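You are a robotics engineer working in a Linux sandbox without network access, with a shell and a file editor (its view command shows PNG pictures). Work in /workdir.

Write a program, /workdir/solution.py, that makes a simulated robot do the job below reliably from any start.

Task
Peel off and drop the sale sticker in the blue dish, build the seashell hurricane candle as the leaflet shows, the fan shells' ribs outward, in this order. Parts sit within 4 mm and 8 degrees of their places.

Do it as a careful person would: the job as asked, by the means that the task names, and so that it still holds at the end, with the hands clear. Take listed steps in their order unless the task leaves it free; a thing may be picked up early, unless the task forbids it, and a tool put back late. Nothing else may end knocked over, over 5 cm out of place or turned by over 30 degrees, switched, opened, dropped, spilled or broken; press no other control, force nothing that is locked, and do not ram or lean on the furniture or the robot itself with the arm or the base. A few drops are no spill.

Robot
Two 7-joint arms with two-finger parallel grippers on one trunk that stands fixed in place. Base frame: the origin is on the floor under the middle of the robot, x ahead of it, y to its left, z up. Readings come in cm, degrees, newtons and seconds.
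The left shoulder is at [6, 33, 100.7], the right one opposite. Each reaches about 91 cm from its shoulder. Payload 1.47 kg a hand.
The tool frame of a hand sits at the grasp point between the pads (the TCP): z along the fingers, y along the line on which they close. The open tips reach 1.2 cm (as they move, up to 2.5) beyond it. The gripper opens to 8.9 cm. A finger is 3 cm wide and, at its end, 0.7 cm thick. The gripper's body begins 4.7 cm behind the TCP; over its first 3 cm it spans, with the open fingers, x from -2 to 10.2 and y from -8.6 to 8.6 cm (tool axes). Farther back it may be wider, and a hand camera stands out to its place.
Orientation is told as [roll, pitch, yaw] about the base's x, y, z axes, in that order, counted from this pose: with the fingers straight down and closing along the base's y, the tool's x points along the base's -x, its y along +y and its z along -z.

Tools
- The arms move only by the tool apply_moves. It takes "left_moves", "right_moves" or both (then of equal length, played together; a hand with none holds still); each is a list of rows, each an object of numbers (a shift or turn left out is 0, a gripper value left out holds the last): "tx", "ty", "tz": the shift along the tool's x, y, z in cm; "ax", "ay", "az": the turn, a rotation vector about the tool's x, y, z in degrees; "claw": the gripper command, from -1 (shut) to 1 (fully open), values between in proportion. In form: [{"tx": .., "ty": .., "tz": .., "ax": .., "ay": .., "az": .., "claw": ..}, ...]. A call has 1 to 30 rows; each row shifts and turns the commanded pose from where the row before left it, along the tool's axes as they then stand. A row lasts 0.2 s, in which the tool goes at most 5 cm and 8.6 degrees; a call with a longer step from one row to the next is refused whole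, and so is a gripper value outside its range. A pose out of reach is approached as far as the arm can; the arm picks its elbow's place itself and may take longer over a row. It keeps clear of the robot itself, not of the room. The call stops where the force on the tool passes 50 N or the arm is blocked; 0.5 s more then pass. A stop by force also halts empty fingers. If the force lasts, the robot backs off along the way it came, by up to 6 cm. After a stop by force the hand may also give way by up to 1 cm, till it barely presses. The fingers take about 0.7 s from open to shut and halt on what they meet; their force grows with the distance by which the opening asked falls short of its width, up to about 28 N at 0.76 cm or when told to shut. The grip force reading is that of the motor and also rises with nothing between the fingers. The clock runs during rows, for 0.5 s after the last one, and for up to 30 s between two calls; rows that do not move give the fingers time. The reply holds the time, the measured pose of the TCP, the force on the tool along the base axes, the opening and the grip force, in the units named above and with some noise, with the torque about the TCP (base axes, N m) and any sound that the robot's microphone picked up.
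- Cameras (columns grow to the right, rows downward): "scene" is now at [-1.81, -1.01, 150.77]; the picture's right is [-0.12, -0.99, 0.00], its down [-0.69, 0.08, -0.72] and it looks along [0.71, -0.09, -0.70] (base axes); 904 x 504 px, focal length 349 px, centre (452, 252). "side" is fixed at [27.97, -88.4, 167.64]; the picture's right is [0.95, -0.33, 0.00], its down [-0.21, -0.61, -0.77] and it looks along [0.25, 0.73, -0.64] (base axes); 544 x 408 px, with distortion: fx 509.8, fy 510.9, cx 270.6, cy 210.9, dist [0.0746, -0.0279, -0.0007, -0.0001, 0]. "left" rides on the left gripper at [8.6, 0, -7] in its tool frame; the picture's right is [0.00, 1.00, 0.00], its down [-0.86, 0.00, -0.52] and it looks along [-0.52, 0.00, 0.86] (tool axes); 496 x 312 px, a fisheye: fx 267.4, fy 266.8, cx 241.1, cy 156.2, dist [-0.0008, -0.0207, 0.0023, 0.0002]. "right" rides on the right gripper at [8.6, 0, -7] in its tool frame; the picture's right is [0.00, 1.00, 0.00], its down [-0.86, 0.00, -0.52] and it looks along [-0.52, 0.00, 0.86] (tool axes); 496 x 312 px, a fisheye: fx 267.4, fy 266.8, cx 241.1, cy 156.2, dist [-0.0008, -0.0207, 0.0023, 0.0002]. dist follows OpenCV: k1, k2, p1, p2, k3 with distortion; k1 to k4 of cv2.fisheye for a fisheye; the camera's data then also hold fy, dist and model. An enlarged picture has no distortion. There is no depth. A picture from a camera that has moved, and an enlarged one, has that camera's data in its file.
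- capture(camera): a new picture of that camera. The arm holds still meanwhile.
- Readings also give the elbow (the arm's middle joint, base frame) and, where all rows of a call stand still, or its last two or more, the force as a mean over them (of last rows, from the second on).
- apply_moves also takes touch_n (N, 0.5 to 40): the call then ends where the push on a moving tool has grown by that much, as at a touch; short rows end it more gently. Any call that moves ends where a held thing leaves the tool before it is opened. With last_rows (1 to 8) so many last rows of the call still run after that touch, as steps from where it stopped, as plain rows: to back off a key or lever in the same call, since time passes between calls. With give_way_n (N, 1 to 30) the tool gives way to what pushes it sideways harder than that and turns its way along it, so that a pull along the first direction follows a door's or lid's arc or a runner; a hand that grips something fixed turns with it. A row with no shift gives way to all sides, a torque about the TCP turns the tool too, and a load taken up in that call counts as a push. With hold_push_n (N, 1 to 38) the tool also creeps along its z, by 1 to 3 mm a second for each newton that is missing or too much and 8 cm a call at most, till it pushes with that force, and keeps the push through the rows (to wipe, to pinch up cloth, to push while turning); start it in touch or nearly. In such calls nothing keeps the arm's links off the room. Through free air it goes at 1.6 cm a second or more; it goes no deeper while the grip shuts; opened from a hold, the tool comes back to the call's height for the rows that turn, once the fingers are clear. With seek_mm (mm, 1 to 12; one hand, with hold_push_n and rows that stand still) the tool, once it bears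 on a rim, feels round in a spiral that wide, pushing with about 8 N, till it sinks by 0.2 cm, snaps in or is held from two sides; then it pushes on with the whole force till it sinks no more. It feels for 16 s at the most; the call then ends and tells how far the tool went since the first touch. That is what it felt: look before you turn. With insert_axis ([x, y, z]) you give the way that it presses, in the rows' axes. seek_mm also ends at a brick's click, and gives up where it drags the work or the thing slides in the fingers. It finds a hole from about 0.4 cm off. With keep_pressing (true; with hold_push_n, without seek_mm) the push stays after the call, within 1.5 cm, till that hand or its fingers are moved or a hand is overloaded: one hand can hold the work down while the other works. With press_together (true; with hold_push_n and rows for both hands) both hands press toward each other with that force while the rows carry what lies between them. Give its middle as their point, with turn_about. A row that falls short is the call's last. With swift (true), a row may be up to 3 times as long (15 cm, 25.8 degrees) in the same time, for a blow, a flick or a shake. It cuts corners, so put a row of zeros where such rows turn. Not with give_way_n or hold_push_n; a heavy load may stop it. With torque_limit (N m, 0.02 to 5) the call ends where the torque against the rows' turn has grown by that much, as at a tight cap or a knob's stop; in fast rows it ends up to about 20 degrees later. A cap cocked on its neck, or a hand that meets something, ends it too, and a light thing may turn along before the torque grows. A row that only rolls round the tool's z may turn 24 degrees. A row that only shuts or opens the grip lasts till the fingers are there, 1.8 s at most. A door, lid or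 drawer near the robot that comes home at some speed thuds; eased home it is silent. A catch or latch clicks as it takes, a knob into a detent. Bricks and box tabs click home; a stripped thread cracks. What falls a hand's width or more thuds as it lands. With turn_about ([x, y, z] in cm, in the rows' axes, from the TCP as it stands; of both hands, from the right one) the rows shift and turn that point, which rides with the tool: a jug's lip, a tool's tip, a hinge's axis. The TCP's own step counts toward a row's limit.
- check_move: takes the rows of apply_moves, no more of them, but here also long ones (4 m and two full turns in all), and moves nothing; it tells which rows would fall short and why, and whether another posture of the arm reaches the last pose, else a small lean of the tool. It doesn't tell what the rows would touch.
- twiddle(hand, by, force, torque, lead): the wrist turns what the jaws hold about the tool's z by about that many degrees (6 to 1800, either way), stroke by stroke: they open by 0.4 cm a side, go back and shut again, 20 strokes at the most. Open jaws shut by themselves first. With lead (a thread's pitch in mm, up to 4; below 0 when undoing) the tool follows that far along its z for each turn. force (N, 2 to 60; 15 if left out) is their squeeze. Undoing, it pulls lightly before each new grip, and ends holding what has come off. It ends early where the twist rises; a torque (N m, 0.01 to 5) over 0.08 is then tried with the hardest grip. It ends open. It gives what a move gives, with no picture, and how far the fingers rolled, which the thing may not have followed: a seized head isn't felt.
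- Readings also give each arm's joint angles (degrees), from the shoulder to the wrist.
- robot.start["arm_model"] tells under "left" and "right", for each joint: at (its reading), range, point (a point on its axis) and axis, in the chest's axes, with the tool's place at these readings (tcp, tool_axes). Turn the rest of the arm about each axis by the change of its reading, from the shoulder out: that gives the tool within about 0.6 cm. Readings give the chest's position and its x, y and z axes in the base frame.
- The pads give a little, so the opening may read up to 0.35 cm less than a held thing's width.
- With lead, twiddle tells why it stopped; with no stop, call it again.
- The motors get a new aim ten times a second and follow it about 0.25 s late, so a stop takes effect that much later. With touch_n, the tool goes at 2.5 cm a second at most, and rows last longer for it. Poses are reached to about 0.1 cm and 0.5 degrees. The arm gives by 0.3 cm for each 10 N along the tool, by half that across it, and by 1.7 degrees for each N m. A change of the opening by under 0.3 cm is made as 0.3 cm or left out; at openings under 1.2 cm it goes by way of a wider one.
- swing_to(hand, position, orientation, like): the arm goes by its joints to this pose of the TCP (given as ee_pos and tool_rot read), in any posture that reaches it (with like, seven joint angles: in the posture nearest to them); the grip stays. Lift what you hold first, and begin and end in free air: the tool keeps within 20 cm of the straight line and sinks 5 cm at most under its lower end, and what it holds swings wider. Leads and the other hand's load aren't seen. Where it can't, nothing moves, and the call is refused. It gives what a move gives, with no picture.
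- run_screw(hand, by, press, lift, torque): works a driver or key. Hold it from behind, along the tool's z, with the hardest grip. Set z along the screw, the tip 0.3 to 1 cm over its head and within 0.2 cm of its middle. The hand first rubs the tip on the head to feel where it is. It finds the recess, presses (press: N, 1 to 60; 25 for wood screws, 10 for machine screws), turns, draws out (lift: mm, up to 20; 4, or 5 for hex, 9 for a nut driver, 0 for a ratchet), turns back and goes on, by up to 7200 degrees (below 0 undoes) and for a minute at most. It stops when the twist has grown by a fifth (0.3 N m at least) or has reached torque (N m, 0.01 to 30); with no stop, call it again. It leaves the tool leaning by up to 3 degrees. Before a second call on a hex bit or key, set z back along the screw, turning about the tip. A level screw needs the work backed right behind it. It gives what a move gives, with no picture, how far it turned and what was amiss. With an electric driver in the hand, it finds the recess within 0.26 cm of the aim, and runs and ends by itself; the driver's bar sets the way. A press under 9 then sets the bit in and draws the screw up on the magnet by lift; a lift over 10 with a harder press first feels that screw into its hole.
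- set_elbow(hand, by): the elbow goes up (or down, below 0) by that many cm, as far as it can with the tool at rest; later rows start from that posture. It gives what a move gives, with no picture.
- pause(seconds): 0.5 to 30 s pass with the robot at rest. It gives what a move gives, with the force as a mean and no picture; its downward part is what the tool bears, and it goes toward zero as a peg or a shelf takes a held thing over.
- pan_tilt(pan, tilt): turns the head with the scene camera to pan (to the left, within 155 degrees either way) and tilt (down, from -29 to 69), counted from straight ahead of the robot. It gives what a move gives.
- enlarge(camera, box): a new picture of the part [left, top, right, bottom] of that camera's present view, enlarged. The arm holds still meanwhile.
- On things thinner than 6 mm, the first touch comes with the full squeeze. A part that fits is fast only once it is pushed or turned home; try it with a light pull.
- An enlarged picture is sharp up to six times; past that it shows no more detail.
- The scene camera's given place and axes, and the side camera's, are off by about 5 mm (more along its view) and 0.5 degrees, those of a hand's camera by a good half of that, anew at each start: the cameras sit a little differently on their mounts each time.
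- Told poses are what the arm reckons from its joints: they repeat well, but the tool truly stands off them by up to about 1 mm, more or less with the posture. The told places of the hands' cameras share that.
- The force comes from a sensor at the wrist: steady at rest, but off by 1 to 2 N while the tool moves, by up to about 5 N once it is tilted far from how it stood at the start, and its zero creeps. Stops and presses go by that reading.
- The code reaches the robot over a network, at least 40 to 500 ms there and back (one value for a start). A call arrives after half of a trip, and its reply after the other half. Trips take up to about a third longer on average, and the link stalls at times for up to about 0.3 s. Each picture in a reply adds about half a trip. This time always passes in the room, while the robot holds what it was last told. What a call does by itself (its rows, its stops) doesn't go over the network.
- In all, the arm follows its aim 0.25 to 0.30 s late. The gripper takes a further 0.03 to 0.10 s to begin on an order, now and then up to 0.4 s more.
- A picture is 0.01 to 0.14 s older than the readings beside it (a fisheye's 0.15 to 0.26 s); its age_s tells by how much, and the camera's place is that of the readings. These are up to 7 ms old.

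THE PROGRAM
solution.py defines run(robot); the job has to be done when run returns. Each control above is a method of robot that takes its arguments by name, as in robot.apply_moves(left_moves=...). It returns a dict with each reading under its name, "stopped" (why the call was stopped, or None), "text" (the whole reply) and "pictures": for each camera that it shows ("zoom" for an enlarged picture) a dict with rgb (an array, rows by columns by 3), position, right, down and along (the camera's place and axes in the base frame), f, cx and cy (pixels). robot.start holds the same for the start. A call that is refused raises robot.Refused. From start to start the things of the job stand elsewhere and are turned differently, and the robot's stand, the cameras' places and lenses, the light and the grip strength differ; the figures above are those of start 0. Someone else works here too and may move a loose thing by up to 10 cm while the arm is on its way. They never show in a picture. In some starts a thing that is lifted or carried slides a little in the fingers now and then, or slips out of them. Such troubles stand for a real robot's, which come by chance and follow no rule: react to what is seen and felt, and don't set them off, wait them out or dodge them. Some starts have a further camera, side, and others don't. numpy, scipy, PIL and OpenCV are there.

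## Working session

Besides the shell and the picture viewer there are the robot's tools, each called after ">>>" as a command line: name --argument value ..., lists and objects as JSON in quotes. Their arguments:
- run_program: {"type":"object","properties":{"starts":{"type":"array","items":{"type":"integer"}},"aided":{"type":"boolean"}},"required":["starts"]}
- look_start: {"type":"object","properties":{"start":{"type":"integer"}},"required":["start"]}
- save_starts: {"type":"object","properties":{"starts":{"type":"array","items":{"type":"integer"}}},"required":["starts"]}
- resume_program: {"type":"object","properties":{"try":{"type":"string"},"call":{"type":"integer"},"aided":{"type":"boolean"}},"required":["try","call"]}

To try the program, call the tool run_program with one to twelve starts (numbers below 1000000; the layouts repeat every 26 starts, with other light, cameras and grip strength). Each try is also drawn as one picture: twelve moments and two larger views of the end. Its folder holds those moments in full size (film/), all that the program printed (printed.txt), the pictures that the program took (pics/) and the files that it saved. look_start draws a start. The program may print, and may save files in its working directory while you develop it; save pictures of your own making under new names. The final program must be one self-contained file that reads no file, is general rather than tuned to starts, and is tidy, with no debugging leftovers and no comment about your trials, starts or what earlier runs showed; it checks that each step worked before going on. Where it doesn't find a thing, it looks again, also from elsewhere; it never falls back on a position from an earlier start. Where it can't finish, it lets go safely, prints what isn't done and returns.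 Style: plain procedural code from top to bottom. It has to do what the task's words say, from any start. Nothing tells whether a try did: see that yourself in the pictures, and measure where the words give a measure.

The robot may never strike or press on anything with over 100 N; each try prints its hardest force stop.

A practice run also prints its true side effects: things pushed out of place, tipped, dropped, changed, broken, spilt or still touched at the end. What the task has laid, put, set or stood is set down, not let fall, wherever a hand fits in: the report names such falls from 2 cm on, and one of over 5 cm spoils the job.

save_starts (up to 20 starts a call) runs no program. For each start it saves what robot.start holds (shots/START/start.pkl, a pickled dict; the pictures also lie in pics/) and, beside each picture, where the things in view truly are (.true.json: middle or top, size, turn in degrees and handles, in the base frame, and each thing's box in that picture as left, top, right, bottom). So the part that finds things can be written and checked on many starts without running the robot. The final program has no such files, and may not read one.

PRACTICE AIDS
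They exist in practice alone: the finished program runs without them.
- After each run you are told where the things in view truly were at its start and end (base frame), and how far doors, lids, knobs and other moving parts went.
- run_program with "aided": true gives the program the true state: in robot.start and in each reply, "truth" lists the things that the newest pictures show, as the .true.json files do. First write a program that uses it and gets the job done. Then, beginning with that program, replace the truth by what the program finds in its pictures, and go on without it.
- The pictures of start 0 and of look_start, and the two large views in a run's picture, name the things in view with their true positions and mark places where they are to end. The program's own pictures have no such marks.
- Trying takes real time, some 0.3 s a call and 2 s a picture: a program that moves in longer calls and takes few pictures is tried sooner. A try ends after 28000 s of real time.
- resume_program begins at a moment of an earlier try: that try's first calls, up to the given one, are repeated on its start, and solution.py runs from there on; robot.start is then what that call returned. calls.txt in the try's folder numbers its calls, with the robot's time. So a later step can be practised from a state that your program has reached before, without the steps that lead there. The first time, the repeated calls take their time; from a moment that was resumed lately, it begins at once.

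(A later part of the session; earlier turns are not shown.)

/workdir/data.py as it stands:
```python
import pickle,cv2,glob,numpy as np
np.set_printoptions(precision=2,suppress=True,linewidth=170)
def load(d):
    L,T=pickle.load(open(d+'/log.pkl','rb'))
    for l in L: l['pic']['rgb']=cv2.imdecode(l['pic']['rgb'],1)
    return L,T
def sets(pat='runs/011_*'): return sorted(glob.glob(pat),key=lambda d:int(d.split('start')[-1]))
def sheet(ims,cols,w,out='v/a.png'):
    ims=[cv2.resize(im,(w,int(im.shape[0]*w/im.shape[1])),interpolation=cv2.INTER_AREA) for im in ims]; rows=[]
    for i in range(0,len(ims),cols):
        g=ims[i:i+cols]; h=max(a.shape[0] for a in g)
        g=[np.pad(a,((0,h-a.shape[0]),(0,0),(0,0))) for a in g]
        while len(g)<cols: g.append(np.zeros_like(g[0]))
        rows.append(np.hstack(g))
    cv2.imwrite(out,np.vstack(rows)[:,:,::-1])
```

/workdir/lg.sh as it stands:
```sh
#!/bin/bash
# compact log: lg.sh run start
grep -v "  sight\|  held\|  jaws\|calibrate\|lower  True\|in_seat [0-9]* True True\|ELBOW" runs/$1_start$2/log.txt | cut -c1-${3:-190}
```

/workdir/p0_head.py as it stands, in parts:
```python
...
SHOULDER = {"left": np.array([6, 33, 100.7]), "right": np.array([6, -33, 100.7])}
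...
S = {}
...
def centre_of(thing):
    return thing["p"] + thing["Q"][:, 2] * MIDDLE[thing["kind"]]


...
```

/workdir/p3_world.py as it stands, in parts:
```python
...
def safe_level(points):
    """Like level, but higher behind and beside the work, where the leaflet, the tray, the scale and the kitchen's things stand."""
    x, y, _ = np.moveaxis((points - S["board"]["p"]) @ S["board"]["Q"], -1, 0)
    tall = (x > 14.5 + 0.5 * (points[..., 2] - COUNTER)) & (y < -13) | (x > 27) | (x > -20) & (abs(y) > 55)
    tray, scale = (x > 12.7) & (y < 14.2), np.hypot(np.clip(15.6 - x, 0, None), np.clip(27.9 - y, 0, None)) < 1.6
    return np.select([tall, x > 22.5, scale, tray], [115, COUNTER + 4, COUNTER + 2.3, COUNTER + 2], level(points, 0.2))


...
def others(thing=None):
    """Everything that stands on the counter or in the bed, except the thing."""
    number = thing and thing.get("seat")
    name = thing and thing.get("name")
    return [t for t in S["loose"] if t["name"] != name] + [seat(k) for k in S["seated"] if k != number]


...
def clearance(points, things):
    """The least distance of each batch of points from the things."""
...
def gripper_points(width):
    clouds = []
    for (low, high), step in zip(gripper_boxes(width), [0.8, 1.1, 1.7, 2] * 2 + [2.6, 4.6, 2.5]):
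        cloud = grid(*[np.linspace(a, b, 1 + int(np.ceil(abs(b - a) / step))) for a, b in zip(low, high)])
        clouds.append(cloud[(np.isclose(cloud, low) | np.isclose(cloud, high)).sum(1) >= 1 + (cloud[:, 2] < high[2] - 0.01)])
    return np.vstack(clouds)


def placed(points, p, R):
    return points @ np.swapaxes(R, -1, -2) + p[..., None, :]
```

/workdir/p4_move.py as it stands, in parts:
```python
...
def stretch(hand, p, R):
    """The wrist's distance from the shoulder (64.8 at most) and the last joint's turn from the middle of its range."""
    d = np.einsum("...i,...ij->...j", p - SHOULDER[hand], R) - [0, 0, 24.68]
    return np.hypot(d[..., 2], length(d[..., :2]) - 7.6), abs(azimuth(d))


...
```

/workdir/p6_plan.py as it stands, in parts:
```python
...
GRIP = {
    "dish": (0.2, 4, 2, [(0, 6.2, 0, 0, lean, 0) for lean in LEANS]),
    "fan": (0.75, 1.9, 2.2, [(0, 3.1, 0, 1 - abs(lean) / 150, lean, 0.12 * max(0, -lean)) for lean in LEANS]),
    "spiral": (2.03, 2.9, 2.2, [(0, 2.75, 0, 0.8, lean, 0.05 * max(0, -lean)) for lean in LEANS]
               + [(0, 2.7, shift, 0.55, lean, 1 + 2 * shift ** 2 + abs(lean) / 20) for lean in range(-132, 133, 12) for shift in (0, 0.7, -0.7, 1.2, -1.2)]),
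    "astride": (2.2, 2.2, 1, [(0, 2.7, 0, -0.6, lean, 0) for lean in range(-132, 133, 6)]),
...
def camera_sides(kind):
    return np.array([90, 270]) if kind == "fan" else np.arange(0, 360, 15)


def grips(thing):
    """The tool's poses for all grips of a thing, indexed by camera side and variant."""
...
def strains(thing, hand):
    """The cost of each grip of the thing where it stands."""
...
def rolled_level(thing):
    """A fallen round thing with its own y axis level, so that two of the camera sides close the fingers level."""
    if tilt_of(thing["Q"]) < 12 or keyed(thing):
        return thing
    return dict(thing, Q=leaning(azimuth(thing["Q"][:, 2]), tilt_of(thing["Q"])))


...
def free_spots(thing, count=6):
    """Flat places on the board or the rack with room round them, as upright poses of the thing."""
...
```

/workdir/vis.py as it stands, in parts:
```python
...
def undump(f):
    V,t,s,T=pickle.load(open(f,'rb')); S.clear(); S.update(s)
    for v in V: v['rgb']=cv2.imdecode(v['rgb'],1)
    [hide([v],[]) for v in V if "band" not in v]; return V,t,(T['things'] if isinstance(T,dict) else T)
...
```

```bash
cd /workdir && ./lg.sh 021 8 200; echo ======; ./lg.sh 021 13 200
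```

```text
 117   inspect 0.54 [63.03  5.76 91.91] -> 0.71 0.59 err[-0.08 -0.09 -0.08] t89/89 az -0 #3
 144   inspect 0.49 [ 42.91 -14.88  94.69] -> None 0.42 err[ -1.49 -23.08  -0.31] t93/0 az 121 #4
 162   inspect 0.46 [ 53.29 -12.99  95.24] -> None 0.44 err[ -9.61 -18.89   3.24] t89/89 az -95 #5
 180   inspect 0.44 [ 51.63 -15.17  94.57] -> None 0.41 err[-11.27 -21.07   2.57] t91/89 az -139 #6
 180  search di 0.99 [42 15 93] ca 0.77 [42  3 96] ch 0.66 [ 54 -47 100] gl 0.74 [ 49 -26  96] fa 0.56 [56  7 95] fa 0.54 [56  2 95] fa 0.53 [56 18 95] fa 0.51 [56 13 95] sp 0.46 [44  8 95] sp 0.39 [5
 218   inspect 0.37 [49.74 27.95 93.23] -> None 0.18 err[-1.36  6.25 -1.77] t74/0 az -137 #10
 235   inspect 0.32 [48.53 17.89 94.56] -> None 0.15 err[-2.57 -3.81 -0.44] t50/0 az -79 #11
 253   inspect 0.30 [49.48 26.69 91.3 ] -> 0.90 0.88 err[-0.85  4.92 -4.5 ] t81/0 az 34 #12
 253  search sp 0.90 [50 27 90] []
 253 PICK call 107 right glass  [ 49.1 -26.   96.2] tilt 0 -> [ 45.93 -14.16 100.4 ] side 180 (0, 5.4, 0, 1.3, 12) cost 4.8
 298 PEEL in the hand left 0.02 0.2 #17
 308 STICKER in the dish 0.182 #18
 326 PICK call 161 right fan  [56.3  7.2 94.8] tilt 0 -> 0 side 270 (0, 3.1, 0, 1.0, 0) cost -0.2
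 348   bed True 0.87 moved [-0.06  0.16] err[ 0.07 -0.    0.  ] t0/0 yaw-0 #23
 370 PICK call 200 right fan  [56.3  1.5 94.8] tilt 0 -> 1 side 270 (0, 3.1, 0, 1.0, 0) cost -0.1
 405   lower  False high 1.07 z98.96 F[-0.2  0.5  0.1] z98.94 F[-0.4  0.7  0.1]
 406   is_down False high 1.07 err[-0.28 -0.1  -0.13] t0/5 yaw-5 #31
 413   lower [0.12 0.   0.  ] False high 1.12 z99.01 F[-0.8  0.8  0. ] z99.01 F[-0.4  0.4 -0.1]
 419   lower [-0.12  0.    0.  ] False high 1.00 z98.92 F[-0.3  0.6  0.1] z98.89 F[-0.   0.3  0. ]
 426   lower [0.   0.12 0.  ] False high 0.84 z98.82 F[-0.4  0.3 -0.4] z98.73 F[-0.4  0.5 -0.3]
 432   lower [-0.   -0.12  0.  ] False high 1.01 z98.97 F[-0.4  1.5  0.7] z98.90 F[-0.5  0.8 -0.1]
 433   is_down False high 1.01 err[-0.36 -0.08 -0.19] t0/5 yaw-5 #32
 437   bed True 0.77 moved [0.17 0.06] err[0.04 0.03 0.  ] t0/0 yaw-0 #33
 454   lower  False high 1.05 z98.99 F[-0.5  0.7  0. ] z99.03 F[-0.9  0.4 -0.1]
 455   is_down False high 1.05 err[-0.41 -0.12 -0.15] t0/5 yaw-5 #36
 462   lower [0.11 0.11 0.  ] True high -0.10 z97.88 F[-0.3 -0.1  0.3]
 466 PICK call 292 right fan  [56.3 12.8 94.8] tilt 0 -> 2 side 270 (0, 3.1, 0, 1.0, 0) cost 0.8
 504 PICK call 330 left fan  [56.3 18.4 94.8] tilt 0 -> 3 side 90 (0, 3.1, 0, 1.0, 0) cost 1.3
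 552 PICK call 368 left spiral  [44.3  8.1 95. ] tilt 0 -> 4 side 270 (0, 2.75, 0, 0.8, 0) cost 0.4
 595 PICK call 406 left spiral  [51.1 21.6 95. ] tilt 0 -> 5 side 0 (0, 2.75, 0, 0.8, 0) cost 0.4
 638 ROLL call 443 left [62.82  5.81 91.92] [0. 1. 0.] (0, 2.7, 0, -0.6, -90, 0)
 688   inspect 0.46 [62.88  7.82 92.05] -> 0.65 0.50 err[-0.13 -0.06 -0.06] t82/81 az -1 #59
 688 PICK call 459 left spiral  [62.9  8.2 91.9] tilt 82 -> [53.23 -0.4  94.01] side 0 (0, 2.7, 0, 0.55, -84) cost 23.9
 759   inspect 1.00 [53.23  2.39 94.25] -> 0.70 0.59 err[-0.04 -0.14 -0.15] t81/81 az 90 #63
 759 PICK call 491 left spiral  [53.2  2.3 94.1] tilt 81 -> [53.23  2.39 93.2 ] side 180 (0, 2.7, 1.2, 0.55, 24) cost 13.2
 819 PICK call 515 left spiral  [53.2  2.4 96. ] tilt 0 -> 6 side 0 (0, 2.75, 0, 0.8, 0) cost 0.5
 861 TROUBLE RuntimeError: no grip was found ['run', 'step', 'transfer', 'check']
 902   bed True 0.67 moved [0.28 0.04] err[ 0.22 -0.12  0.  ] t0/0 yaw-0 #72
 990   inspect 0.51 [ 43.33 -14.98  94.46] -> None 0.41 err[-2.37 -0.68 -1.74] t93/0 az 121 #75
1010   inspect 0.49 [60.29  9.83 93.57] -> 0.63 0.49 err[-0.12 -0.08 -0.03] t47/50 az -143 #76
1010  search di 0.70 [43 16 93] ca 0.77 [42  3 96] ch 0.67 [ 54 -48 100] gl 0.71 [ 56 -25  96] sp 0.63 [60 10 93] [0, 1, 2, 3, 4, 5, 6]
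1010 PICK call 605 left spiral  [60.4  9.9 93.1] tilt 47 -> 7 side 165 (0, 2.7, 1.2, 0.55, 0) cost 11.0
1036   bed True 0.52 moved [-0.31  0.03] err[-0.09 -0.1   0.  ] t0/0 yaw-0 #81
1056 PICK call 642 right glass  [ 56.4 -24.8  96.2] tilt 0 -> 8 side 90 (0, 5.4, 0, 0.7, 0) cost 3.9
1087   bed True 0.51 moved [0.17 0.16] err[0.07 0.02 0.  ] t0/0 yaw-1 #87
1107 PICK call 678 right candle  [41.7  2.9 96. ] tilt 0 -> 9 side 330 (0, 5.6, 0, 0.5, 0) cost 2.3
1142 PICK call 711 right chimney  [ 54.3 -47.6  99.8] tilt 8 -> 10 side 90 (-6.25, 10.6, 0, 1.4, 0) cost -0.7
1190 END [] troubles 1 cpu 262
======
  38   bed True 0.86 moved [0.3  0.46] err[-0.06 -0.03  0.  ] t0/0 yaw0 #1
 123   inspect 0.67 [62.57 31.56 93.52] -> 0.78 0.69 err[0.02 0.1  0.02] t66/65 az -5 #4
 123  search di 0.99 [42 25 93] ca 0.85 [43 15 96] ch 0.56 [ 53 -36 100] gl 0.68 [ 45 -17  96] fa 0.72 [56 12 95] fa 0.72 [56 23 95] fa 0.70 [56 17 95] fa 0.70 [56 29 95] sp 0.50 [43 34 94] sp 0.49 [6
 123 PICK call 47 right glass  [ 44.7 -17.2  96.2] tilt 0 -> [ 45.74  -4.03 100.4 ] side 195 (0, 5.4, 0, 1.3, 12) cost 6.0
 174 PEEL in the hand left 0.05 0.2 #10
 184 STICKER in the dish 0.188 #11
 205 PICK call 100 left fan  [56.2 17.3 94.8] tilt 0 -> 0 side 270 (0, 3.1, 0, 1.0, 0) cost 0.8
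 258 PICK call 140 left fan  [56.2 23.  94.8] tilt 0 -> 3 side 90 (0, 3.1, 0, 1.0, 0) cost -0.1
 304 PICK call 179 left fan  [56.2 28.6 94.8] tilt 0 -> 2 side 90 (0, 3.1, 0, 1.0, 0) cost -0.0
 350 PICK call 218 left fan  [56.2 11.7 94.8] tilt 0 -> 1 side 270 (0, 3.1, 0, 0.84, 24) cost 8.9
 400 PICK call 257 left spiral  [43.2 33.8 93.8] tilt 0 -> 4 side 255 (0, 2.75, 0, 0.8, 0) cost 0.3
 451 PICK call 295 left spiral  [59.6 11.7 95. ] tilt 0 -> 7 side 0 (0, 2.75, 0, 0.8, 0) cost 0.3
 502 PICK call 334 left spiral  [64.  16.7 93.8] tilt 0 -> 6 side 0 (0, 2.75, 0, 0.8, 0) cost 0.4
 552 TROUBLE RuntimeError: no grip was found ['run', 'step', 'transfer', 'check']
 598   bed True 0.57 moved [-0.13 -0.1 ] err[-0.03 -0.08  0.  ] t0/0 yaw-0 #49
 684   inspect 0.69 [62.61 31.54 93.59] -> 0.78 0.71 err[ 0.01  0.07 -0.04] t66/65 az -5 #52
 684  search di 0.72 [43 26 93] ca 0.84 [43 15 96] ch 0.58 [ 53 -36 100] gl 0.64 [ 56 -15  96] sp 0.78 [63 31 94] [0, 3, 2, 1, 4, 7, 6]
 684 PICK call 413 left spiral  [62.5 31.5 93.7] tilt 66 -> [53.24  9.75 94.01] side 0 (0, 2.7, 1.2, 0.55, -108) cost 33.6
 753   inspect 1.00 [53.24 12.54 94.25] -> 0.90 0.77 err[-0.04  0.04  0.04] t80/81 az 90 #58
 753 PICK call 445 left spiral  [53.2 12.4 94.2] tilt 80 -> [53.24 12.54 93.2 ] side 180 (0, 2.7, 1.2, 0.55, 24) cost 13.2
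 803 PICK call 469 left spiral  [53.2 12.5 96. ] tilt 0 -> 5 side 30 (0, 2.75, 0, 0.8, 0) cost 0.5
 847 PICK call 506 right glass  [ 56.2 -14.5  96.2] tilt 0 -> 8 side 90 (0, 5.4, 0, 0.7, 0) cost 3.9
 861 TROUBLE RuntimeError: the glass isn't where it was ['run', 'step', 'transfer', 'pick', 'check']
 927  search di 0.72 [43 25 93] ca 0.85 [43 15 96] ch 0.55 [ 53 -36 100] gl 0.65 [ 50 -17  96] [0, 3, 2, 1, 4, 7, 6, 5]
 927 PICK call 545 right glass  [ 50.2 -17.   96.2] tilt 0 -> 8 side 15 (0, 5.4, 0, 0.7, 0) cost 4.0
 987 PICK call 581 right candle  [43.1 15.2 96. ] tilt 0 -> 9 side 75 (0, 5.6, 0, 0.5, 0) cost 2.3
1008   bed True 0.50 moved [ 0.01 -0.16] err[ 0.06 -0.11  0.  ] t0/0 yaw-1 #79
1030 PICK call 614 right chimney  [ 52.7 -36.1  99.8] tilt 11 -> 10 side 120 (6.25, 10.6, 0, 1.4, 0) cost -0.6
1054   bed True 0.33 moved [0.21 0.17] err[ 0.27 -0.05  0.  ] t0/0 yaw0 #85
1063   bed True 0.27 moved [-0.07 -0.03] err[ 0.2  -0.08  0.  ] t0/0 yaw-0 #87
1079   bed True 0.25 moved [-0.09 -0.06] err[ 0.12 -0.14  0.  ] t0/0 yaw-1 #90
1088 END [] troubles 2 cpu 205
```

```bash
cd /workdir && cat sh.py vis.py off.py; ls runs/021_start8 | head -150 | tr '\n' ' '; grep " search" runs/021_start8/log.txt
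```

```text
import cv2,numpy as np,sys,glob
run=sys.argv[1]; tiles=[]
for a in sys.argv[2:]:
    s,n=a.split('/'); im=cv2.imread(glob.glob('runs/%s_start%s/d%03d_*.jpg'%(run,s,int(n)))[0])
    for x in range(0,im.shape[1],496):
        t=im[:,x:x+496]; t=np.pad(t,((0,0),(0,496-t.shape[1]),(0,0))); cv2.putText(t,a,(5,18),0,.6,(255,255,255),2); tiles.append(t)
c=3 if len(tiles)>4 else 2
while len(tiles)%c: tiles.append(0*tiles[0])
im=np.vstack([np.hstack(tiles[i:i+c]) for i in range(0,len(tiles),c)])
cv2.imwrite('v/a.png',cv2.resize(im,None,fx=.85,fy=.85,interpolation=cv2.INTER_AREA) if c==3 else im)
import time
for f in sorted(__import__('glob').glob('/workdir/p[0-9]_*.py')): exec(open(f).read())
from data import load,sets,sheet
def mk(l):
    v=dict(l['pic']); v['camera']=l['hand']; v['tag']=l['tag']; v['pose']=l['pose']
    v['aim']=np.array(l['P']) if l['P'] is not None else None
    if v['aim'] is None:
        S.setdefault('correction',{c:np.zeros(6) for c in('left','right','scene')}); h,w=v['rgb'].shape[:2]; v['aim']=on_level(v,np.array([w/2,h/2]),94)
    v['solids']=[]; v['hidden']=np.zeros(v['rgb'].shape[:2],bool); v['band']=None; return v
def draw(v,ths,gain=True,k=1):
    im=v['rgb'].astype(float)
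    if gain: im=im*(240/np.percentile(im,98))
    im=cv2.resize(im.clip(0,255).astype('uint8'),None,fx=k,fy=k,interpolation=cv2.INTER_CUBIC)
    for t in ths:
        u,T=projected(t['kind'],v,t['p'][None],t['Q'][None])
        for a,b in zip(u[0],T[0]):
            if abs(b)>1e-3 and abs(a)<3000:
                b=b*scale_of(v)*.3; a=(a+.5+.5j)*k-.5-.5j; b*=k
                cv2.line(im,(int((a-b).real*8),int((a-b).imag*8)),(int((a+b).real*8),int((a+b).imag*8)),(0,60,255),1,cv2.LINE_AA,3)
        if 'score' in t:
            c=pixels(v,t['p'])*k
            if abs(c).max()<3000: cv2.putText(im,'%.2f'%t['score'],(int(c[0]),int(c[1])+12),0,.45,(255,0,0),1)
    return im
def tr(T,name):
    out=[]
    for t in T:
        if name in t['name'] and 'size' in t and all(np.linalg.norm(np.array(t['centre'])-o['centre'])>.5 for o in out): out.append(t)
    return out
def unfish(l,P,half,n=496):
    from base import project
    p=l['pic']; v=dict(p); v.pop('model'); A=np.array([p['right'],p['down'],p['along']]).T; q=(P-p['position'])@A
    v['f']=n/2/half*q[2]; v['cx']=n/2-v['f']*q[0]/q[2]; v['cy']=n/2-v['f']*q[1]/q[2]
    u,w=np.meshgrid(np.arange(n),np.arange(n)); ray=np.dstack([(u-v['cx'])/v['f'],(w-v['cy'])/v['f'],np.ones_like(u)])
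    m=project(p,p['position']+ray.reshape(-1,3)@A.T).reshape(n,n,2).astype('float32'); v['rgb']=cv2.remap(p['rgb'],m[...,0],m[...,1],cv2.INTER_CUBIC)
    return mk(dict(l,pic=v,P=P))
def fingview(l):
    p=l['pic']; A=np.array([p['right'],p['down'],p['along']]).T; B=np.array([[0,1,0],[-.856,0,-.517],[-.517,0,.856]]).T
    tcp,R=l['pose']
    v=unfish(l,tcp+R@[0,0,.5],7); return v,dict(kind='fingers',p=tcp,Q=R)
MOUNT=unit(np.array([[0,1,0],[-.856,0,-.517],[-.517,0,.856]]))
def own(v):
    if v['camera']!='scene':
        p,R=v['pose']; v['position']=p+R@LENS; v['right'],v['down'],v['along']=MOUNT@R.T
    return v
def prep(d):
    S['correction']={c:np.zeros(6) for c in('left','right','scene')}
    L,T=load(d); V=[own(mk(l)) for l in L if l['tag']!='fingers']; by=lambda *tags:[v for v in V if v['tag'] in tags]
    for h in('left','right'):
        v,t=fingview([l for l in L if l['tag']=='fingers' and l['hand']==h][0]); snap(t,own(v),(.5,.3,.15,.1),np.array([.2]*3+[.3]*3),True)
    t=tr(T,'wax bed')[0]; bed=snap(dict(kind='bed',p=np.array(t['centre']),Q=yawed(t['yaw'])),by('bed')[2],(.5,.3,.1),np.array([1,1,.02,0,0,3]))
    v=by('sbed')[0]; b=settle(bed,[v],[.6,.6,0],[0,0,1]); S['correction']['scene'][:3]=camera_pose(v)[1].T@(bed['p']-b['p'])
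    snap(bed,v,(.3,.1),np.array([.5,.5,.7,.5,.5,.5]),True)
    bd=peaks('board',by('sleft','sright'),*upright(span(54,10,.3),span(-5,16,.3),[BOARD],span(0,6,1.5)),.2)[0]; bd=settle(bd,by('sleft','sright'),[.3,.3,0],[0,0,.7])
    return by,T,bed,bd
import pickle,glob
np.set_printoptions(precision=2,suppress=True,linewidth=200)
def undump(f):
    V,t,s,T=pickle.load(open(f,'rb')); S.clear(); S.update(s)
    for v in V: v['rgb']=cv2.imdecode(v['rgb'],1)
    [hide([v],[]) for v in V if "band" not in v]; return V,t,(T['things'] if isinstance(T,dict) else T)
_NAME={'fan':'fan shell','spiral':'spiral','glass':'small glass','candle':'candle','chimney':'chimney','dish':'blue dish','bed':'wax bed'}
_HC={'fan':2.2,'spiral':2.8,'glass':3.1,'candle':3.75,'chimney':6,'dish':.95,'bed':0}
def err(t,T):
    c=t['p']+t['Q'][:,2]*_HC[t['kind']]; L=[x for x in T if _NAME[t['kind']] in x['name'] and 'size' in x]
    b=min(L,key=lambda x:length(c-x['centre'])); return np.r_[c-b['centre'],wrap(azimuth(t['Q'][:,0])-b['yaw']-270),tilt_of(t['Q'])-b['tilt']]
# offline planner check on the 26 layouts, from the true places
from vis import *
import json,glob,sys,os
NAME={'fan':'fan shell','spiral':'spiral','glass':'small glass','candle':'candle','chimney':'chimney','dish':'blue dish'}
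HC={'fan':2.2,'spiral':2.8,'glass':3.1,'candle':3.75,'chimney':6,'dish':.95}
def truth(n):
    T=[]
    for f in glob.glob('shots/%d/pics/*.true.json'%n):
        j=json.load(open(f)); T+=j['things'] if isinstance(j,dict) else j
    return T
for n in map(int,sys.argv[1:]):
    T=truth(n); f=np.mean([t['centre'] for t in tr(T,'fan shell')],0); b=tr(T,'wax bed')[0]; nf=len(tr(T,'fan shell'))
    B=tr(T,'project board'); B=np.array(B[0]['centre']) if B else f-[7.45,21.1,0]; B[2]=BOARD
    S.update(board=dict(p=B,Q=np.eye(3)),bed=dict(kind='bed',p=np.array(b['centre']),Q=yawed(b['yaw'])),loose=[],seated=[],shifted=[],named=0,troubles=0,held=dict.fromkeys(SHOULDER),
      reading={h+k:v for h in SHOULDER for k,v in(('_ee_pos',[30,0,120]),('_tool_rot',[0,0,0]))})
    for k in NAME:
        for t in tr(T,NAME[k]):
            Q=yawed(t['yaw']+270); c=np.array(t['centre'])
            if t['tilt']>3 and k=='spiral': Q=leaning(180 if t['tilt']<55 else 90 if n in(11,23) else 0,t['tilt'])
            if t['tilt']>3 and k=='chimney': Q=leaning(-90,t['tilt'])
            S['named']+=1; S['loose'].append(dict(kind=k,p=c-Q[:,2]*HC[k],Q=Q,name=S['named'],sticker=k=='glass'))
    out=[]; t0=time.time()
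    def do(pl):
        if 'way' in pl:
            out.append('%s:roll%s/%d(%.0f)'%(pl['hand'][0].upper(),pl['way'].round(0)[:2],GRIP['astride'][3][pl['grip'][1]][4],pl['cost'])); t=pl['thing']; forget(t); S['loose'].append(dict(t,p=t['p']+2*pl['way'])); return
        t,g=pl['thing'],pl['goal']; v=GRIP[t['kind']][3][pl['grip'][1]]
        out.append('%s:%s%s>%s%s(%.0f)'%(pl['hand'][0].upper(),t['kind'][:2],t.get('seat','' if tilt_of(t['Q'])<12 else '~%.0f'%tilt_of(t['Q'])),g.get('seat','air' if g['p'][2]>95 else 'lie' if tilt_of(g['Q'])>30 else 'spot'),'/%d'%v[4] if v[4] else '',pl['cost']+.02*g['p'][0]))
        if pl['cost']>6 and 'V' in os.environ:
            for x in(t,g):
                P,R=grips(x); c=strains(dict(x,name=t.get('name')),pl['hand']); i=pl['grip'] if x is t or keyed(x) else (c[:,pl['grip'][1]].argmin(),pl['grip'][1]); P,R=P[i],R[i]
                cl=placed(gripper_points(GRIP[t['kind']][1]),P,R)
                print('   ',n,out[-1],v[2],P,'cost %.1f'%c[i],'reach/roll',np.array(stretch(pl['hand'],P,R)),'slope %.0f'%np.degrees(np.arccos(-R[2,2])),'room',[(o['kind'],round(float(clearance(cl[None],[o])[0]),1)) for o in others(t) if clearance(cl[None],[o])[0]<1.3 and o.get('seat',-1)!=x.get('seat',-2)][:3],'floor %.1f'%(cl[:,2]-safe_level(cl)).min())
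        forget(t)
        if 'seat' in g: S['seated'].append(g['seat'])
        else: S['named']+=1; S['loose'].append(dict(kind=t['kind'],p=g['p'],Q=g['Q'],name=S['named'],sticker=g.get('sticker',False)))
    for i in range(3):
        G=[t for t in S['loose'] if t.get('sticker')]; goals=peeling_places(); pl=choose(G,goals,['right'])
        if pl: do(pl); g=S['loose'].pop(); g['sticker']=False; S['loose'].append(dict(free_spots(g)[0],name=99)); break
        pl=make_way(G,goals,['right'])
        if not pl: out.append('NOPEEL'); break
        do(pl)
    for kind in('fan','spiral','glass','candle','chimney'):
        for i in range(12):
            if not [t for t in S['loose'] if t['kind']==kind]: break
            pl=next_move(kind)
            if not pl: out.append('NONE-'+kind); break
            do(pl)
    print(n,' '.join(out),'%.0fs'%(time.time()-t0),flush=True)
calls.txt d001_area.pkl d002_area.pkl d003_inspect.jpg d004_inspect.jpg d005_inspect.jpg d006_inspect.jpg d007_survey.jpg d008_survey.jpg d009_area.pkl d010_inspect.jpg d011_inspect.jpg d012_inspect.jpg d013_survey.jpg d014_sight.jpg d014_sight.pkl d015_sight.jpg d015_sight.pkl d016_held.jpg d016_held.pkl d017_peel.jpg d018_dish.jpg d019_held.jpg d019_held.pkl d020_held.jpg d020_held.pkl d021_sight.jpg d021_sight.pkl d022_sight.jpg d022_sight.pkl d023_bed.jpg d023_bed.pkl d024_held.jpg d024_held.pkl d025_held.jpg d025_held.pkl d026_in.jpg d026_in.pkl d027_sight.jpg d027_sight.pkl d028_sight.jpg d028_sight.pkl d029_held.jpg d029_held.pkl d030_held.jpg d030_held.pkl d031_down.jpg d031_down.pkl d032_down.jpg d032_down.pkl d033_bed.jpg d033_bed.pkl d034_held.jpg d034_held.pkl d035_held.jpg d035_held.pkl d036_down.jpg d036_down.pkl d037_in.jpg d037_in.pkl d038_sight.jpg d038_sight.pkl d039_sight.jpg d039_sight.pkl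 d040_held.jpg d040_held.pkl d041_held.jpg d041_held.pkl d042_in.jpg d042_in.pkl d043_sight.jpg d043_sight.pkl d044_sight.jpg d044_sight.pkl d045_held.jpg d045_held.pkl d046_held.jpg d046_held.pkl d047_in.jpg d047_in.pkl d048_sight.jpg d048_sight.pkl d049_sight.jpg d049_sight.pkl d050_held.jpg d050_held.pkl d051_held.jpg d051_held.pkl d052_in.jpg d052_in.pkl d053_sight.jpg d053_sight.pkl d054_sight.jpg d054_sight.pkl d055_held.jpg d055_held.pkl d056_held.jpg d056_held.pkl d057_in.jpg d057_in.pkl d058_sight.jpg d058_sight.pkl d059_inspect.jpg d060_sight.jpg d060_sight.pkl d061_sight.jpg d061_sight.pkl d062_held.jpg d062_held.pkl d063_inspect.jpg d064_sight.jpg d064_sight.pkl d065_sight.jpg d065_sight.pkl d066_held.jpg d066_held.pkl d067_sight.jpg d067_sight.pkl d068_sight.jpg d068_sight.pkl d069_held.jpg d069_held.pkl d070_held.jpg d070_held.pkl d071_in.jpg d071_in.pkl d072_bed.jpg d072_bed.pkl d073_area.pkl d074_area.pkl d075_inspect.jpg d076_inspect.jpg d077_survey.jpg d078_survey.jpg d079_sight.jpg d079_sight.pkl d080_sight.jpg d080_sight.pkl d081_bed.jpg d081_bed.pkl d082_held.jpg d082_held.pkl d083_held.jpg d083_held.pkl d084_in.jpg d084_in.pkl d085_sight.jpg d085_sight.pkl d086_sight.jpg d086_sight.pkl  180  search di 0.99 [42 15 93] ca 0.77 [42  3 96] ch 0.66 [ 54 -47 100] gl 0.74 [ 49 -26  96] fa 0.56 [56  7 95] fa 0.54 [56  2 95] fa 0.53 [56 18 95] fa 0.51 [56 13 95] sp 0.46 [44  8 95] sp 0.39 [51 22 95] sp 0.71 [63  6 92] []
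 253  search sp 0.90 [50 27 90] []
1010  search di 0.70 [43 16 93] ca 0.77 [42  3 96] ch 0.67 [ 54 -48 100] gl 0.71 [ 56 -25  96] sp 0.63 [60 10 93] [0, 1, 2, 3, 4, 5, 6]
```

```bash
cd /workdir && python sh.py 021 8/12 8/75 8/76
```

```text
(no output)
```

View /workdir/v/a.png

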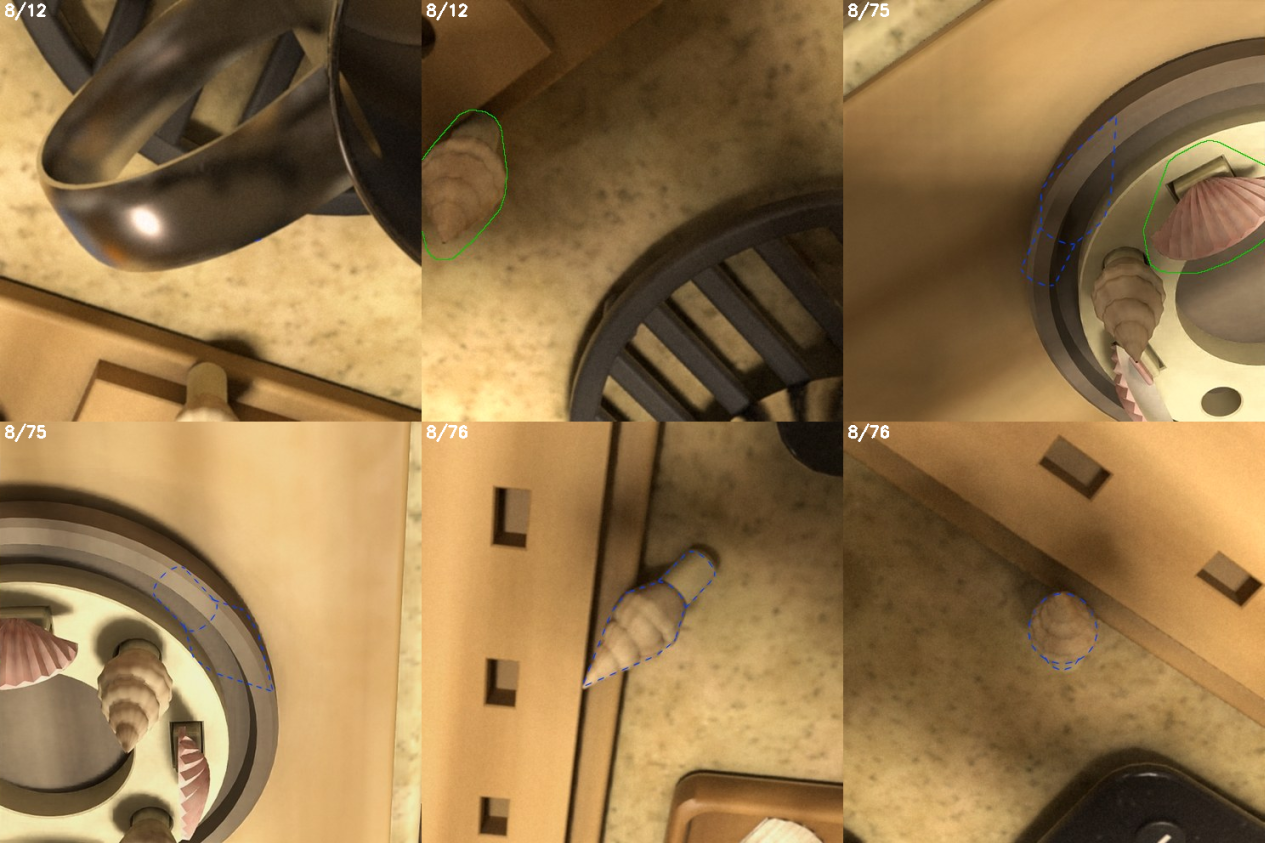

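```bash
cd /workdir && ls runs/021_start13/*.pkl | sed 's/.*\///' | tr '\n' ' ' | cut -c1-2000; cat > t25.py <<'E'
exec(open('vis.py').read())
f=sorted(glob.glob('runs/021_start13/d04[0-8]_in.pkl'))[-1]; print(f)
V,t,T=undump(f)
print(S['seated'],[(t['kind'],centre_of(t).round(1)) for t in S['loose']])
th=[t for t in S['loose'] if t['kind']=='spiral'][0]
th=rolled_level(th)
for h in SHOULDER:
    c=strains(th,h)
    idx=np.argwhere(np.isfinite(c))
    print(h,len(idx))
    P,R=grips(th)
    for i,j in idx[np.argsort(c[np.isfinite(c)])][:40]:
        print(camera_sides('spiral')[i],GRIP['spiral'][3][j][2:5],'%.1f'%c[i,j],np.array(stretch(h,P[i,j],R[i,j])),'slope %.0f'%np.degrees(np.arccos(-R[i,j,2,2])))
print(free_spots(th))
E
python t25.py
```

```text
d001_bed.pkl d002_area.pkl d003_area.pkl d007_sight.pkl d008_sight.pkl d009_held.pkl d012_held.pkl d013_held.pkl d014_sight.pkl d015_sight.pkl d016_held.pkl d017_held.pkl d018_in.pkl d019_sight.pkl d020_sight.pkl d021_held.pkl d022_held.pkl d023_in.pkl d024_sight.pkl d025_sight.pkl d026_held.pkl d027_held.pkl d028_in.pkl d029_sight.pkl d030_sight.pkl d031_held.pkl d032_held.pkl d033_in.pkl d034_sight.pkl d035_sight.pkl d036_held.pkl d037_held.pkl d038_in.pkl d039_sight.pkl d040_sight.pkl d041_held.pkl d042_held.pkl d043_in.pkl d044_sight.pkl d045_sight.pkl d046_held.pkl d047_held.pkl d048_in.pkl d049_bed.pkl d050_area.pkl d051_area.pkl d055_sight.pkl d056_sight.pkl d057_held.pkl d059_sight.pkl d060_sight.pkl d061_held.pkl d062_sight.pkl d063_sight.pkl d064_held.pkl d065_held.pkl d066_in.pkl d067_sight.pkl d068_area.pkl d069_area.pkl d072_sight.pkl d073_sight.pkl d074_held.pkl d075_held.pkl d076_in.pkl d077_sight.pkl d078_sight.pkl d079_bed.pkl d080_held.pkl d081_held.pkl d082_in.pkl d083_sight.pkl d084_sight.pkl d085_bed.pkl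 d086_held.pkl d087_bed.pkl d088_held.pkl d089_held.pkl d090_bed.pkl d091_in.pkl 
runs/021_start13/d048_in.pkl
[0, 3, 2, 1, 4, 7, 6] [('candle', array([43.1, 15.2, 96. ])), ('chimney', array([ 52.8, -36.1,  99.8])), ('spiral', array([62.5, 31.5, 93.6])), ('dish', array([42.3, 25.4, 93.2])), ('glass', array([ 56.2, -14.4,  96.2]))]
left 0
right 0
[{'kind': 'spiral', 'p': array([ 45.73, -14.46,  92.2 ]), 'Q': array([[1., 0., 0.],
       [0., 1., 0.],
       [0., 0., 1.]]), 'name': 12}, {'kind': 'spiral', 'p': array([53.17, 12.56, 93.2 ]), 'Q': array([[1., 0., 0.],
       [0., 1., 0.],
       [0., 0., 1.]]), 'name': 12}, {'kind': 'spiral', 'p': array([ 48.74, -20.45,  92.2 ]), 'Q': array([[1., 0., 0.],
       [0., 1., 0.],
       [0., 0., 1.]]), 'name': 12}, {'kind': 'spiral', 'p': array([ 41.23, -18.97,  92.2 ]), 'Q': array([[1., 0., 0.],
       [0., 1., 0.],
       [0., 0., 1.]]), 'name': 12}, {'kind': 'spiral', 'p': array([53.16, 18.56, 93.2 ]), 'Q': array([[1., 0., 0.],
       [0., 1., 0.],
       [0., 0., 1.]]), 'name': 12}, {'kind': 'spiral', 'p': array([ 44.25, -24.96,  92.2 ]), 'Q': array([[1., 0., 0.],
       [0., 1., 0.],
       [0., 0., 1.]]), 'name': 12}]
```

```bash
cd /workdir && for s in 12 16 17 22; do echo "== $s"; ./lg.sh 021 $s 150 | grep -v "PICK.*cost -\?[0-4]\.[0-9]$"; done
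```

```text
== 12
  30   bed True 0.92 moved [0.38 0.33] err[ 0.16 -0.03  0.  ] t0/0 yaw-0 #1
 127   inspect 0.52 [ 53.96 -17.43  95.24] -> None 0.38 err[ -3.04 -15.63   0.24] t109/0 az -75 #4
 145   inspect 0.48 [ 53.89 -20.92  94.78] -> None 0.36 err[ -3.11 -19.12  -0.22] t94/0 az -43 #5
 169   inspect 0.47 [72.9   8.99 92.99] -> 0.53 0.48 err[0.05 0.13 0.45] t83/94 az 8 #6
 169  search di 0.99 [51  8 93] ca 0.82 [52 -2 96] ch 0.53 [ 65 -48 100] gl 0.71 [ 50 -39  96] fa 0.66 [66 -3 95] fa 0.64 [66 14 95] fa 0.63 [66  2 95
 222 PEEL in the hand left 0.00 0.2 #12
 231 STICKER in the dish 0.124 #13
 276   bed True 0.86 moved [-0.16  0.09] err[-0.    0.05  0.  ] t0/0 yaw0 #18
 497 PICK call 316 left spiral  [64.5 19.7 93.8] tilt 0 -> 4 side 285 (0, 2.75, 0, 0.8, -12) cost 5.8
 550 PICK call 354 left spiral  [72.6  2.8 93.8] tilt 0 -> 6 side 330 (0, 2.75, 0, 0.8, -12) cost 5.3
 594 ROLL call 391 left [72.95  8.83 92.45] [ 0.14 -0.99 -0.  ] (0, 2.7, 0, -0.6, -102, 0)
 634   inspect 0.56 [73.19  6.67 92.12] -> 0.58 0.54 err[-0.03  0.04  0.18] t81/81 az 6 #53
 634 PICK call 407 right spiral  [73.1  7.3 92.2] tilt 81 -> [63.34 -5.3  94.01] side 0 (0, 2.7, 0.7, 0.55, -108) cost 32.1
 707   inspect 1.00 [63.34 -2.51 94.25] -> 0.91 0.83 err[-0.03  0.01  0.26] t79/81 az 90 #57
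 707 PICK call 442 left spiral  [63.3 -2.5 94.5] tilt 79 -> [63.34 -2.51 93.2 ] side 180 (0, 2.7, 0.7, 0.55, 24) cost 9.9
 940   bed True 0.34 moved [-0.    0.19] err[-0.07  0.14  0.  ] t0/0 yaw1 #82
 948 END [] troubles 0 cpu 137
== 16
  33   bed True 0.85 moved [-0.01 -0.66] err[ 0.03 -0.    0.  ] t0/0 yaw0 #1
 116   inspect 0.66 [67.44 22.54 93.92] -> 0.63 0.58 err[ 0.02 -0.13  0.03] t63/63 az -0 #4
 116  search di 0.99 [45 21 93] ca 0.82 [68 15 95] ch 0.55 [ 58 -41 100] gl 0.66 [ 44 -30  96] fa 0.68 [61 12 95] fa 0.66 [61 18 95] fa 0.64 [61  7 95
 161 PEEL in the hand left 0.01 0.2 #10
 170 STICKER in the dish 0.156 #11
 514 PICK call 390 left spiral  [67.5 22.5 93.6] tilt 63 -> [49.65  8.   93.01] side 0 (0, 2.7, 0.7, 0.55, -96) cost 28.9
 579   inspect 1.00 [47.67  6.03 93.25] -> 0.77 0.65 err[-0.06 -0.05  0.03] t82/81 az -134 #56
 579 PICK call 422 left spiral  [47.8  6.1 93.2] tilt 82 -> [58.19 18.01 93.2 ] side 0 (0, 2.7, -0.7, 0.55, -60) cost 13.7
 698   lower  False high 0.59 z101.03 F[ 2.2 -0.9 -1.1] z100.87 F[ 1.  -0.8 -1.6]
 699   is_down False high 0.59 err[ 0.14 -0.06 -0.11] t0/2 #69
 706   lower [ 0.21 -0.    0.  ] False high 0.74 z101.16 F[ 0.4 -0.9 -0.5] z101.05 F[ 0.8 -0.9 -1.5]
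 713   lower [-0.21  0.    0.  ] False high 0.67 z101.03 F[ 1.7 -0.8 -0.6] z100.98 F[ 2.2 -0.9 -1.2]
 719   lower [0.   0.21 0.  ] False high 0.79 z101.14 F[ 0.7 -1.2 -1.1] z101.10 F[ 0.8 -1.1 -1. ]
 726   lower [-0.   -0.21  0.  ] False high 0.71 z101.05 F[ 0.9  0.2 -0.2] z101.02 F[ 0.9 -0.9 -1.5]
 727   is_down False high 0.71 err[ 0.13 -0.1  -0.09] t0/1 #70
 731   bed True 0.42 moved [-0.26 -0.09] err[-0.03 -0.04  0.  ] t0/0 yaw-1 #71
 750   bed True 0.41 moved [-0.16  0.06] err[ 0.12 -0.01  0.  ] t0/0 yaw-0 #74
 805   bed True 0.36 moved [-0.09 -0.12] err[-0.07 -0.14  0.  ] t0/0 yaw0 #83
 812   bed True 0.32 moved [0.06 0.03] err[-0.01 -0.11  0.  ] t0/0 yaw0 #85
 826   bed True 0.28 moved [-0.04  0.07] err[-0.05 -0.05  0.  ] t0/0 yaw1 #88
 833 END [] troubles 0 cpu 156
== 17
  37   bed True 0.79 moved [ 0.24 -0.51] err[-0.03 -0.09  0.  ] t0/0 yaw0 #1
  73  search di 0.99 [48 22 93] ca 0.87 [47 13 96] ch 0.61 [ 52 -36 100] gl 0.57 [ 64 -22  96] fa 0.73 [61 12 95] fa 0.70 [61 17 95] fa 0.69 [61 28 95
 138 PEEL in the hand left 0.02 0.19 #9
 149 STICKER in the dish 0.149 #10
 600   bed True 0.33 moved [-0.03 -0.02] err[-0.01 -0.06  0.  ] t0/0 yaw0 #56
 682   bed True 0.25 moved [ 0.11 -0.04] err[ 0.06 -0.07  0.  ] t0/0 yaw0 #66
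 691   bed True 0.23 moved [0.   0.03] err[ 0.06 -0.04  0.  ] t0/0 yaw1 #68
 708   bed False 0.16 moved [0. 0.] err[ 0.06 -0.04  0.  ] t0/0 yaw1 #71
 715 END [] troubles 0 cpu 76
== 22
  28   bed True 0.88 moved [1.22 0.19] err[0.03 0.06 0.  ] t0/0 yaw0 #1
 113   inspect 0.63 [73.4   9.88 92.09] -> 0.79 0.71 err[-0.    0.02 -0.01] t81/81 az -2 #4
 113  search di 0.99 [52 20 93] ca 0.90 [52  8 96] ch 0.67 [ 56 -39 100] gl 0.63 [ 66 -22  96] fa 0.76 [66 12 95] fa 0.76 [66 24 95] fa 0.75 [66  7 95
 160 PEEL in the hand left 0.01 0.19 #10
 168 STICKER in the dish 0.104 #11
 348   lower  False high 1.05 z99.19 F[-0.1  0.   0.9] z99.19 F[-0.2 -0.2  0.8]
 349   is_down False high 1.05 err[ 0.1   0.1  -0.15] t0/5 yaw0 #33
 356   lower [ 0.12 -0.    0.  ] True high -0.03 z98.93 F[-0.7  0.4  0.1]
 360   bed True 0.69 moved [-0.22 -0.1 ] err[-0.02  0.01  0.  ] t0/0 yaw-0 #34
 484 ROLL call 376 left [73.4   9.82 91.99] [0.03 1.   0.  ] (0, 2.7, 0, -0.6, -96, 0)
 523   inspect 0.65 [73.42 11.8  92.09] -> 0.83 0.71 err[0.03 0.01 0.06] t81/81 az 19 #52
 523 PICK call 393 left spiral  [73.1 12.2 92.1] tilt 81 -> [63.19  4.83 94.01] side 0 (0, 2.7, -0.7, 0.55, -84) cost 34.9
 582   inspect 1.00 [63.19  7.62 94.25] -> 0.93 0.81 err[-0.06 -0.03  0.05] t81/81 az 91 #56
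 582 PICK call 425 left spiral  [63.1  7.6 94.2] tilt 81 -> [ 55.71 -19.39  92.2 ] side 180 (0, 2.7, 1.2, 0.55, 36) cost 13.8
 794 END [] troubles 0 cpu 136
```

```bash
cd /workdir && cat > t25.py <<'E'
exec(open('vis.py').read())
V,t,T=undump('runs/021_start13/d048_in.pkl')
th=[t for t in S['loose'] if t['kind']=='spiral'][0]
th=rolled_level(th); print(th, S['board'])
h='left'
P,R=grips(th)
fine=abs(R[...,2,1])<.27
reach,roll=stretch(h,P,R); slope=np.degrees(np.arccos(-R[...,2,2]))
for i,j in np.argwhere(fine&(reach<65.5)&(roll<160)&(slope<75)&(camera_sides('spiral')%180==0)[:,None]):
    cl=placed(gripper_points(2.9),P[i,j],R[i,j]); fl=cl[:,2]-safe_level(cl)
    if fl.min()>-0.6: print(camera_sides('spiral')[i],GRIP['spiral'][3][j][2:5],'reach %.1f roll %.0f slope %.0f'%(reach[i,j],roll[i,j],slope[i,j]),'room %.2f'%clearance(cl[None],others(th))[0],'floor %.2f'%fl.min(),(cl[fl.argmin()]-S['board']['p'])@S['board']['Q'])
E
python t25.py; python sh.py 021 13/4 17/66 17/68 17/71 13/90
```

```text
{'kind': 'spiral', 'p': array([59.97, 31.74, 92.49]), 'Q': array([[ 0.4 ,  0.09,  0.91],
       [-0.04,  1.  , -0.08],
       [-0.92,  0.  ,  0.4 ]]), 'score': np.float64(0.7796277551079945), 'name': 12} {'kind': 'board', 'p': array([48.7 , -0.95, 92.2 ]), 'Q': array([[ 1., -0.,  0.],
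       [ 0.,  1.,  0.],
       [ 0.,  0.,  1.]]), 'score': np.float64(0.5983428148905349)}
0 (-0.7, 0.55, -132) reach 29.0 roll 13 slope 66 room 0.77 floor -0.55 [14.12 33.86  0.55]
0 (1.2, 0.55, -132) reach 29.6 roll 11 slope 66 room 1.87 floor -0.25 [14.25 33.85  0.85]
0 (0, 0.55, -120) reach 30.6 roll 7 slope 54 room 2.60 floor -0.00 [14.09 30.96  1.1 ]
0 (0.7, 0.55, -120) reach 31.1 roll 7 slope 54 room 2.69 floor -0.07 [14.04 30.96  1.03]
0 (-0.7, 0.55, -120) reach 30.2 roll 8 slope 54 room 2.33 floor -0.57 [14.01 34.58  0.53]
0 (1.2, 0.55, -120) reach 31.4 roll 7 slope 54 room 2.77 floor -0.31 [14.13 33.86  0.79]
0 (-1.2, 0.55, -120) reach 29.8 roll 8 slope 54 room 1.89 floor -0.41 [ 9.92 30.34  0.59]
0 (0, 0.55, -108) reach 34.0 roll 6 slope 42 room 3.26 floor -0.09 [14.02 30.96  1.01]
0 (0.7, 0.55, -108) reach 34.6 roll 5 slope 42 room 3.59 floor -0.15 [14.22 33.86  0.95]
0 (-0.7, 0.55, -108) reach 33.4 roll 6 slope 42 room 3.01 floor -0.03 [14.08 30.96  1.07]
0 (1.2, 0.55, -108) reach 35.0 roll 5 slope 42 room 3.91 floor -0.34 [14.01 33.88  0.76]
0 (-1.2, 0.55, -108) reach 32.9 roll 6 slope 42 room 2.87 floor -0.36 [14.04 34.57  0.74]
0 (0, 0.55, -96) reach 38.6 roll 5 slope 30 room 5.71 floor -0.15 [14.2  33.86  0.95]
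0 (0.7, 0.55, -96) reach 39.3 roll 4 slope 30 room 6.28 floor -0.20 [14.13 33.86  0.9 ]
0 (-0.7, 0.55, -96) reach 38.0 roll 5 slope 30 room 5.16 floor -0.11 [14.01 30.96  0.99]
0 (1.2, 0.55, -96) reach 39.8 roll 4 slope 30 room 6.69 floor 0.05 [14.29 30.94  1.15]
0 (-1.2, 0.55, -96) reach 37.5 roll 5 slope 30 room 4.79 floor -0.43 [11.47 30.49 -0.43]
0 (0, 0.55, -84) reach 44.1 roll 4 slope 18 room 6.68 floor -0.20 [14.1  33.87  0.9 ]
0 (0.7, 0.55, -84) reach 44.8 roll 4 slope 18 room 7.31 floor -0.23 [14.02 33.87  0.87]
0 (-0.7, 0.55, -84) reach 43.4 roll 4 slope 18 room 6.05 floor -0.18 [14.19 33.86  0.92]
0 (1.2, 0.55, -84) reach 45.3 roll 4 slope 18 room 7.76 floor -0.08 [14.23 30.94  1.02]
0 (-1.2, 0.55, -84) reach 42.9 roll 4 slope 18 room 5.61 floor -0.09 [14.19 30.95  1.01]
0 (0, 0.55, -72) reach 49.8 roll 4 slope 6 room 7.46 floor -0.23 [14.   33.88  0.87]
0 (0.7, 0.55, -72) reach 50.5 roll 4 slope 6 room 8.08 floor -0.16 [14.43 30.92  0.94]
0 (-0.7, 0.55, -72) reach 49.1 roll 4 slope 6 room 6.85 floor -0.22 [14.09 33.87  0.88]
0 (1.2, 0.55, -72) reach 51.0 roll 4 slope 6 room 8.53 floor -0.19 [14.14 30.95  0.91]
0 (-1.2, 0.55, -72) reach 48.7 roll 4 slope 6 room 6.41 floor -0.19 [14.1  30.95  0.91]
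0 (0, 0.55, -60) reach 55.6 roll 4 slope 6 room 8.28 floor -0.41 [15.18 30.85  0.69]
0 (0.7, 0.55, -60) reach 56.2 roll 4 slope 6 room 8.87 floor -0.48 [15.88 30.79  0.62]
0 (-0.7, 0.55, -60) reach 54.9 roll 4 slope 6 room 7.70 floor -0.33 [14.49 30.92  0.77]
0 (1.2, 0.55, -60) reach 56.6 roll 4 slope 6 room 9.00 floor -0.54 [16.37 30.74  0.56]
0 (-1.2, 0.55, -60) reach 54.5 roll 4 slope 6 room 7.29 floor -0.28 [14.26 33.85  0.82]
0 (-1.2, 0.55, -48) reach 60.2 roll 4 slope 18 room 8.22 floor -0.33 [14.14 33.86  0.77]
```

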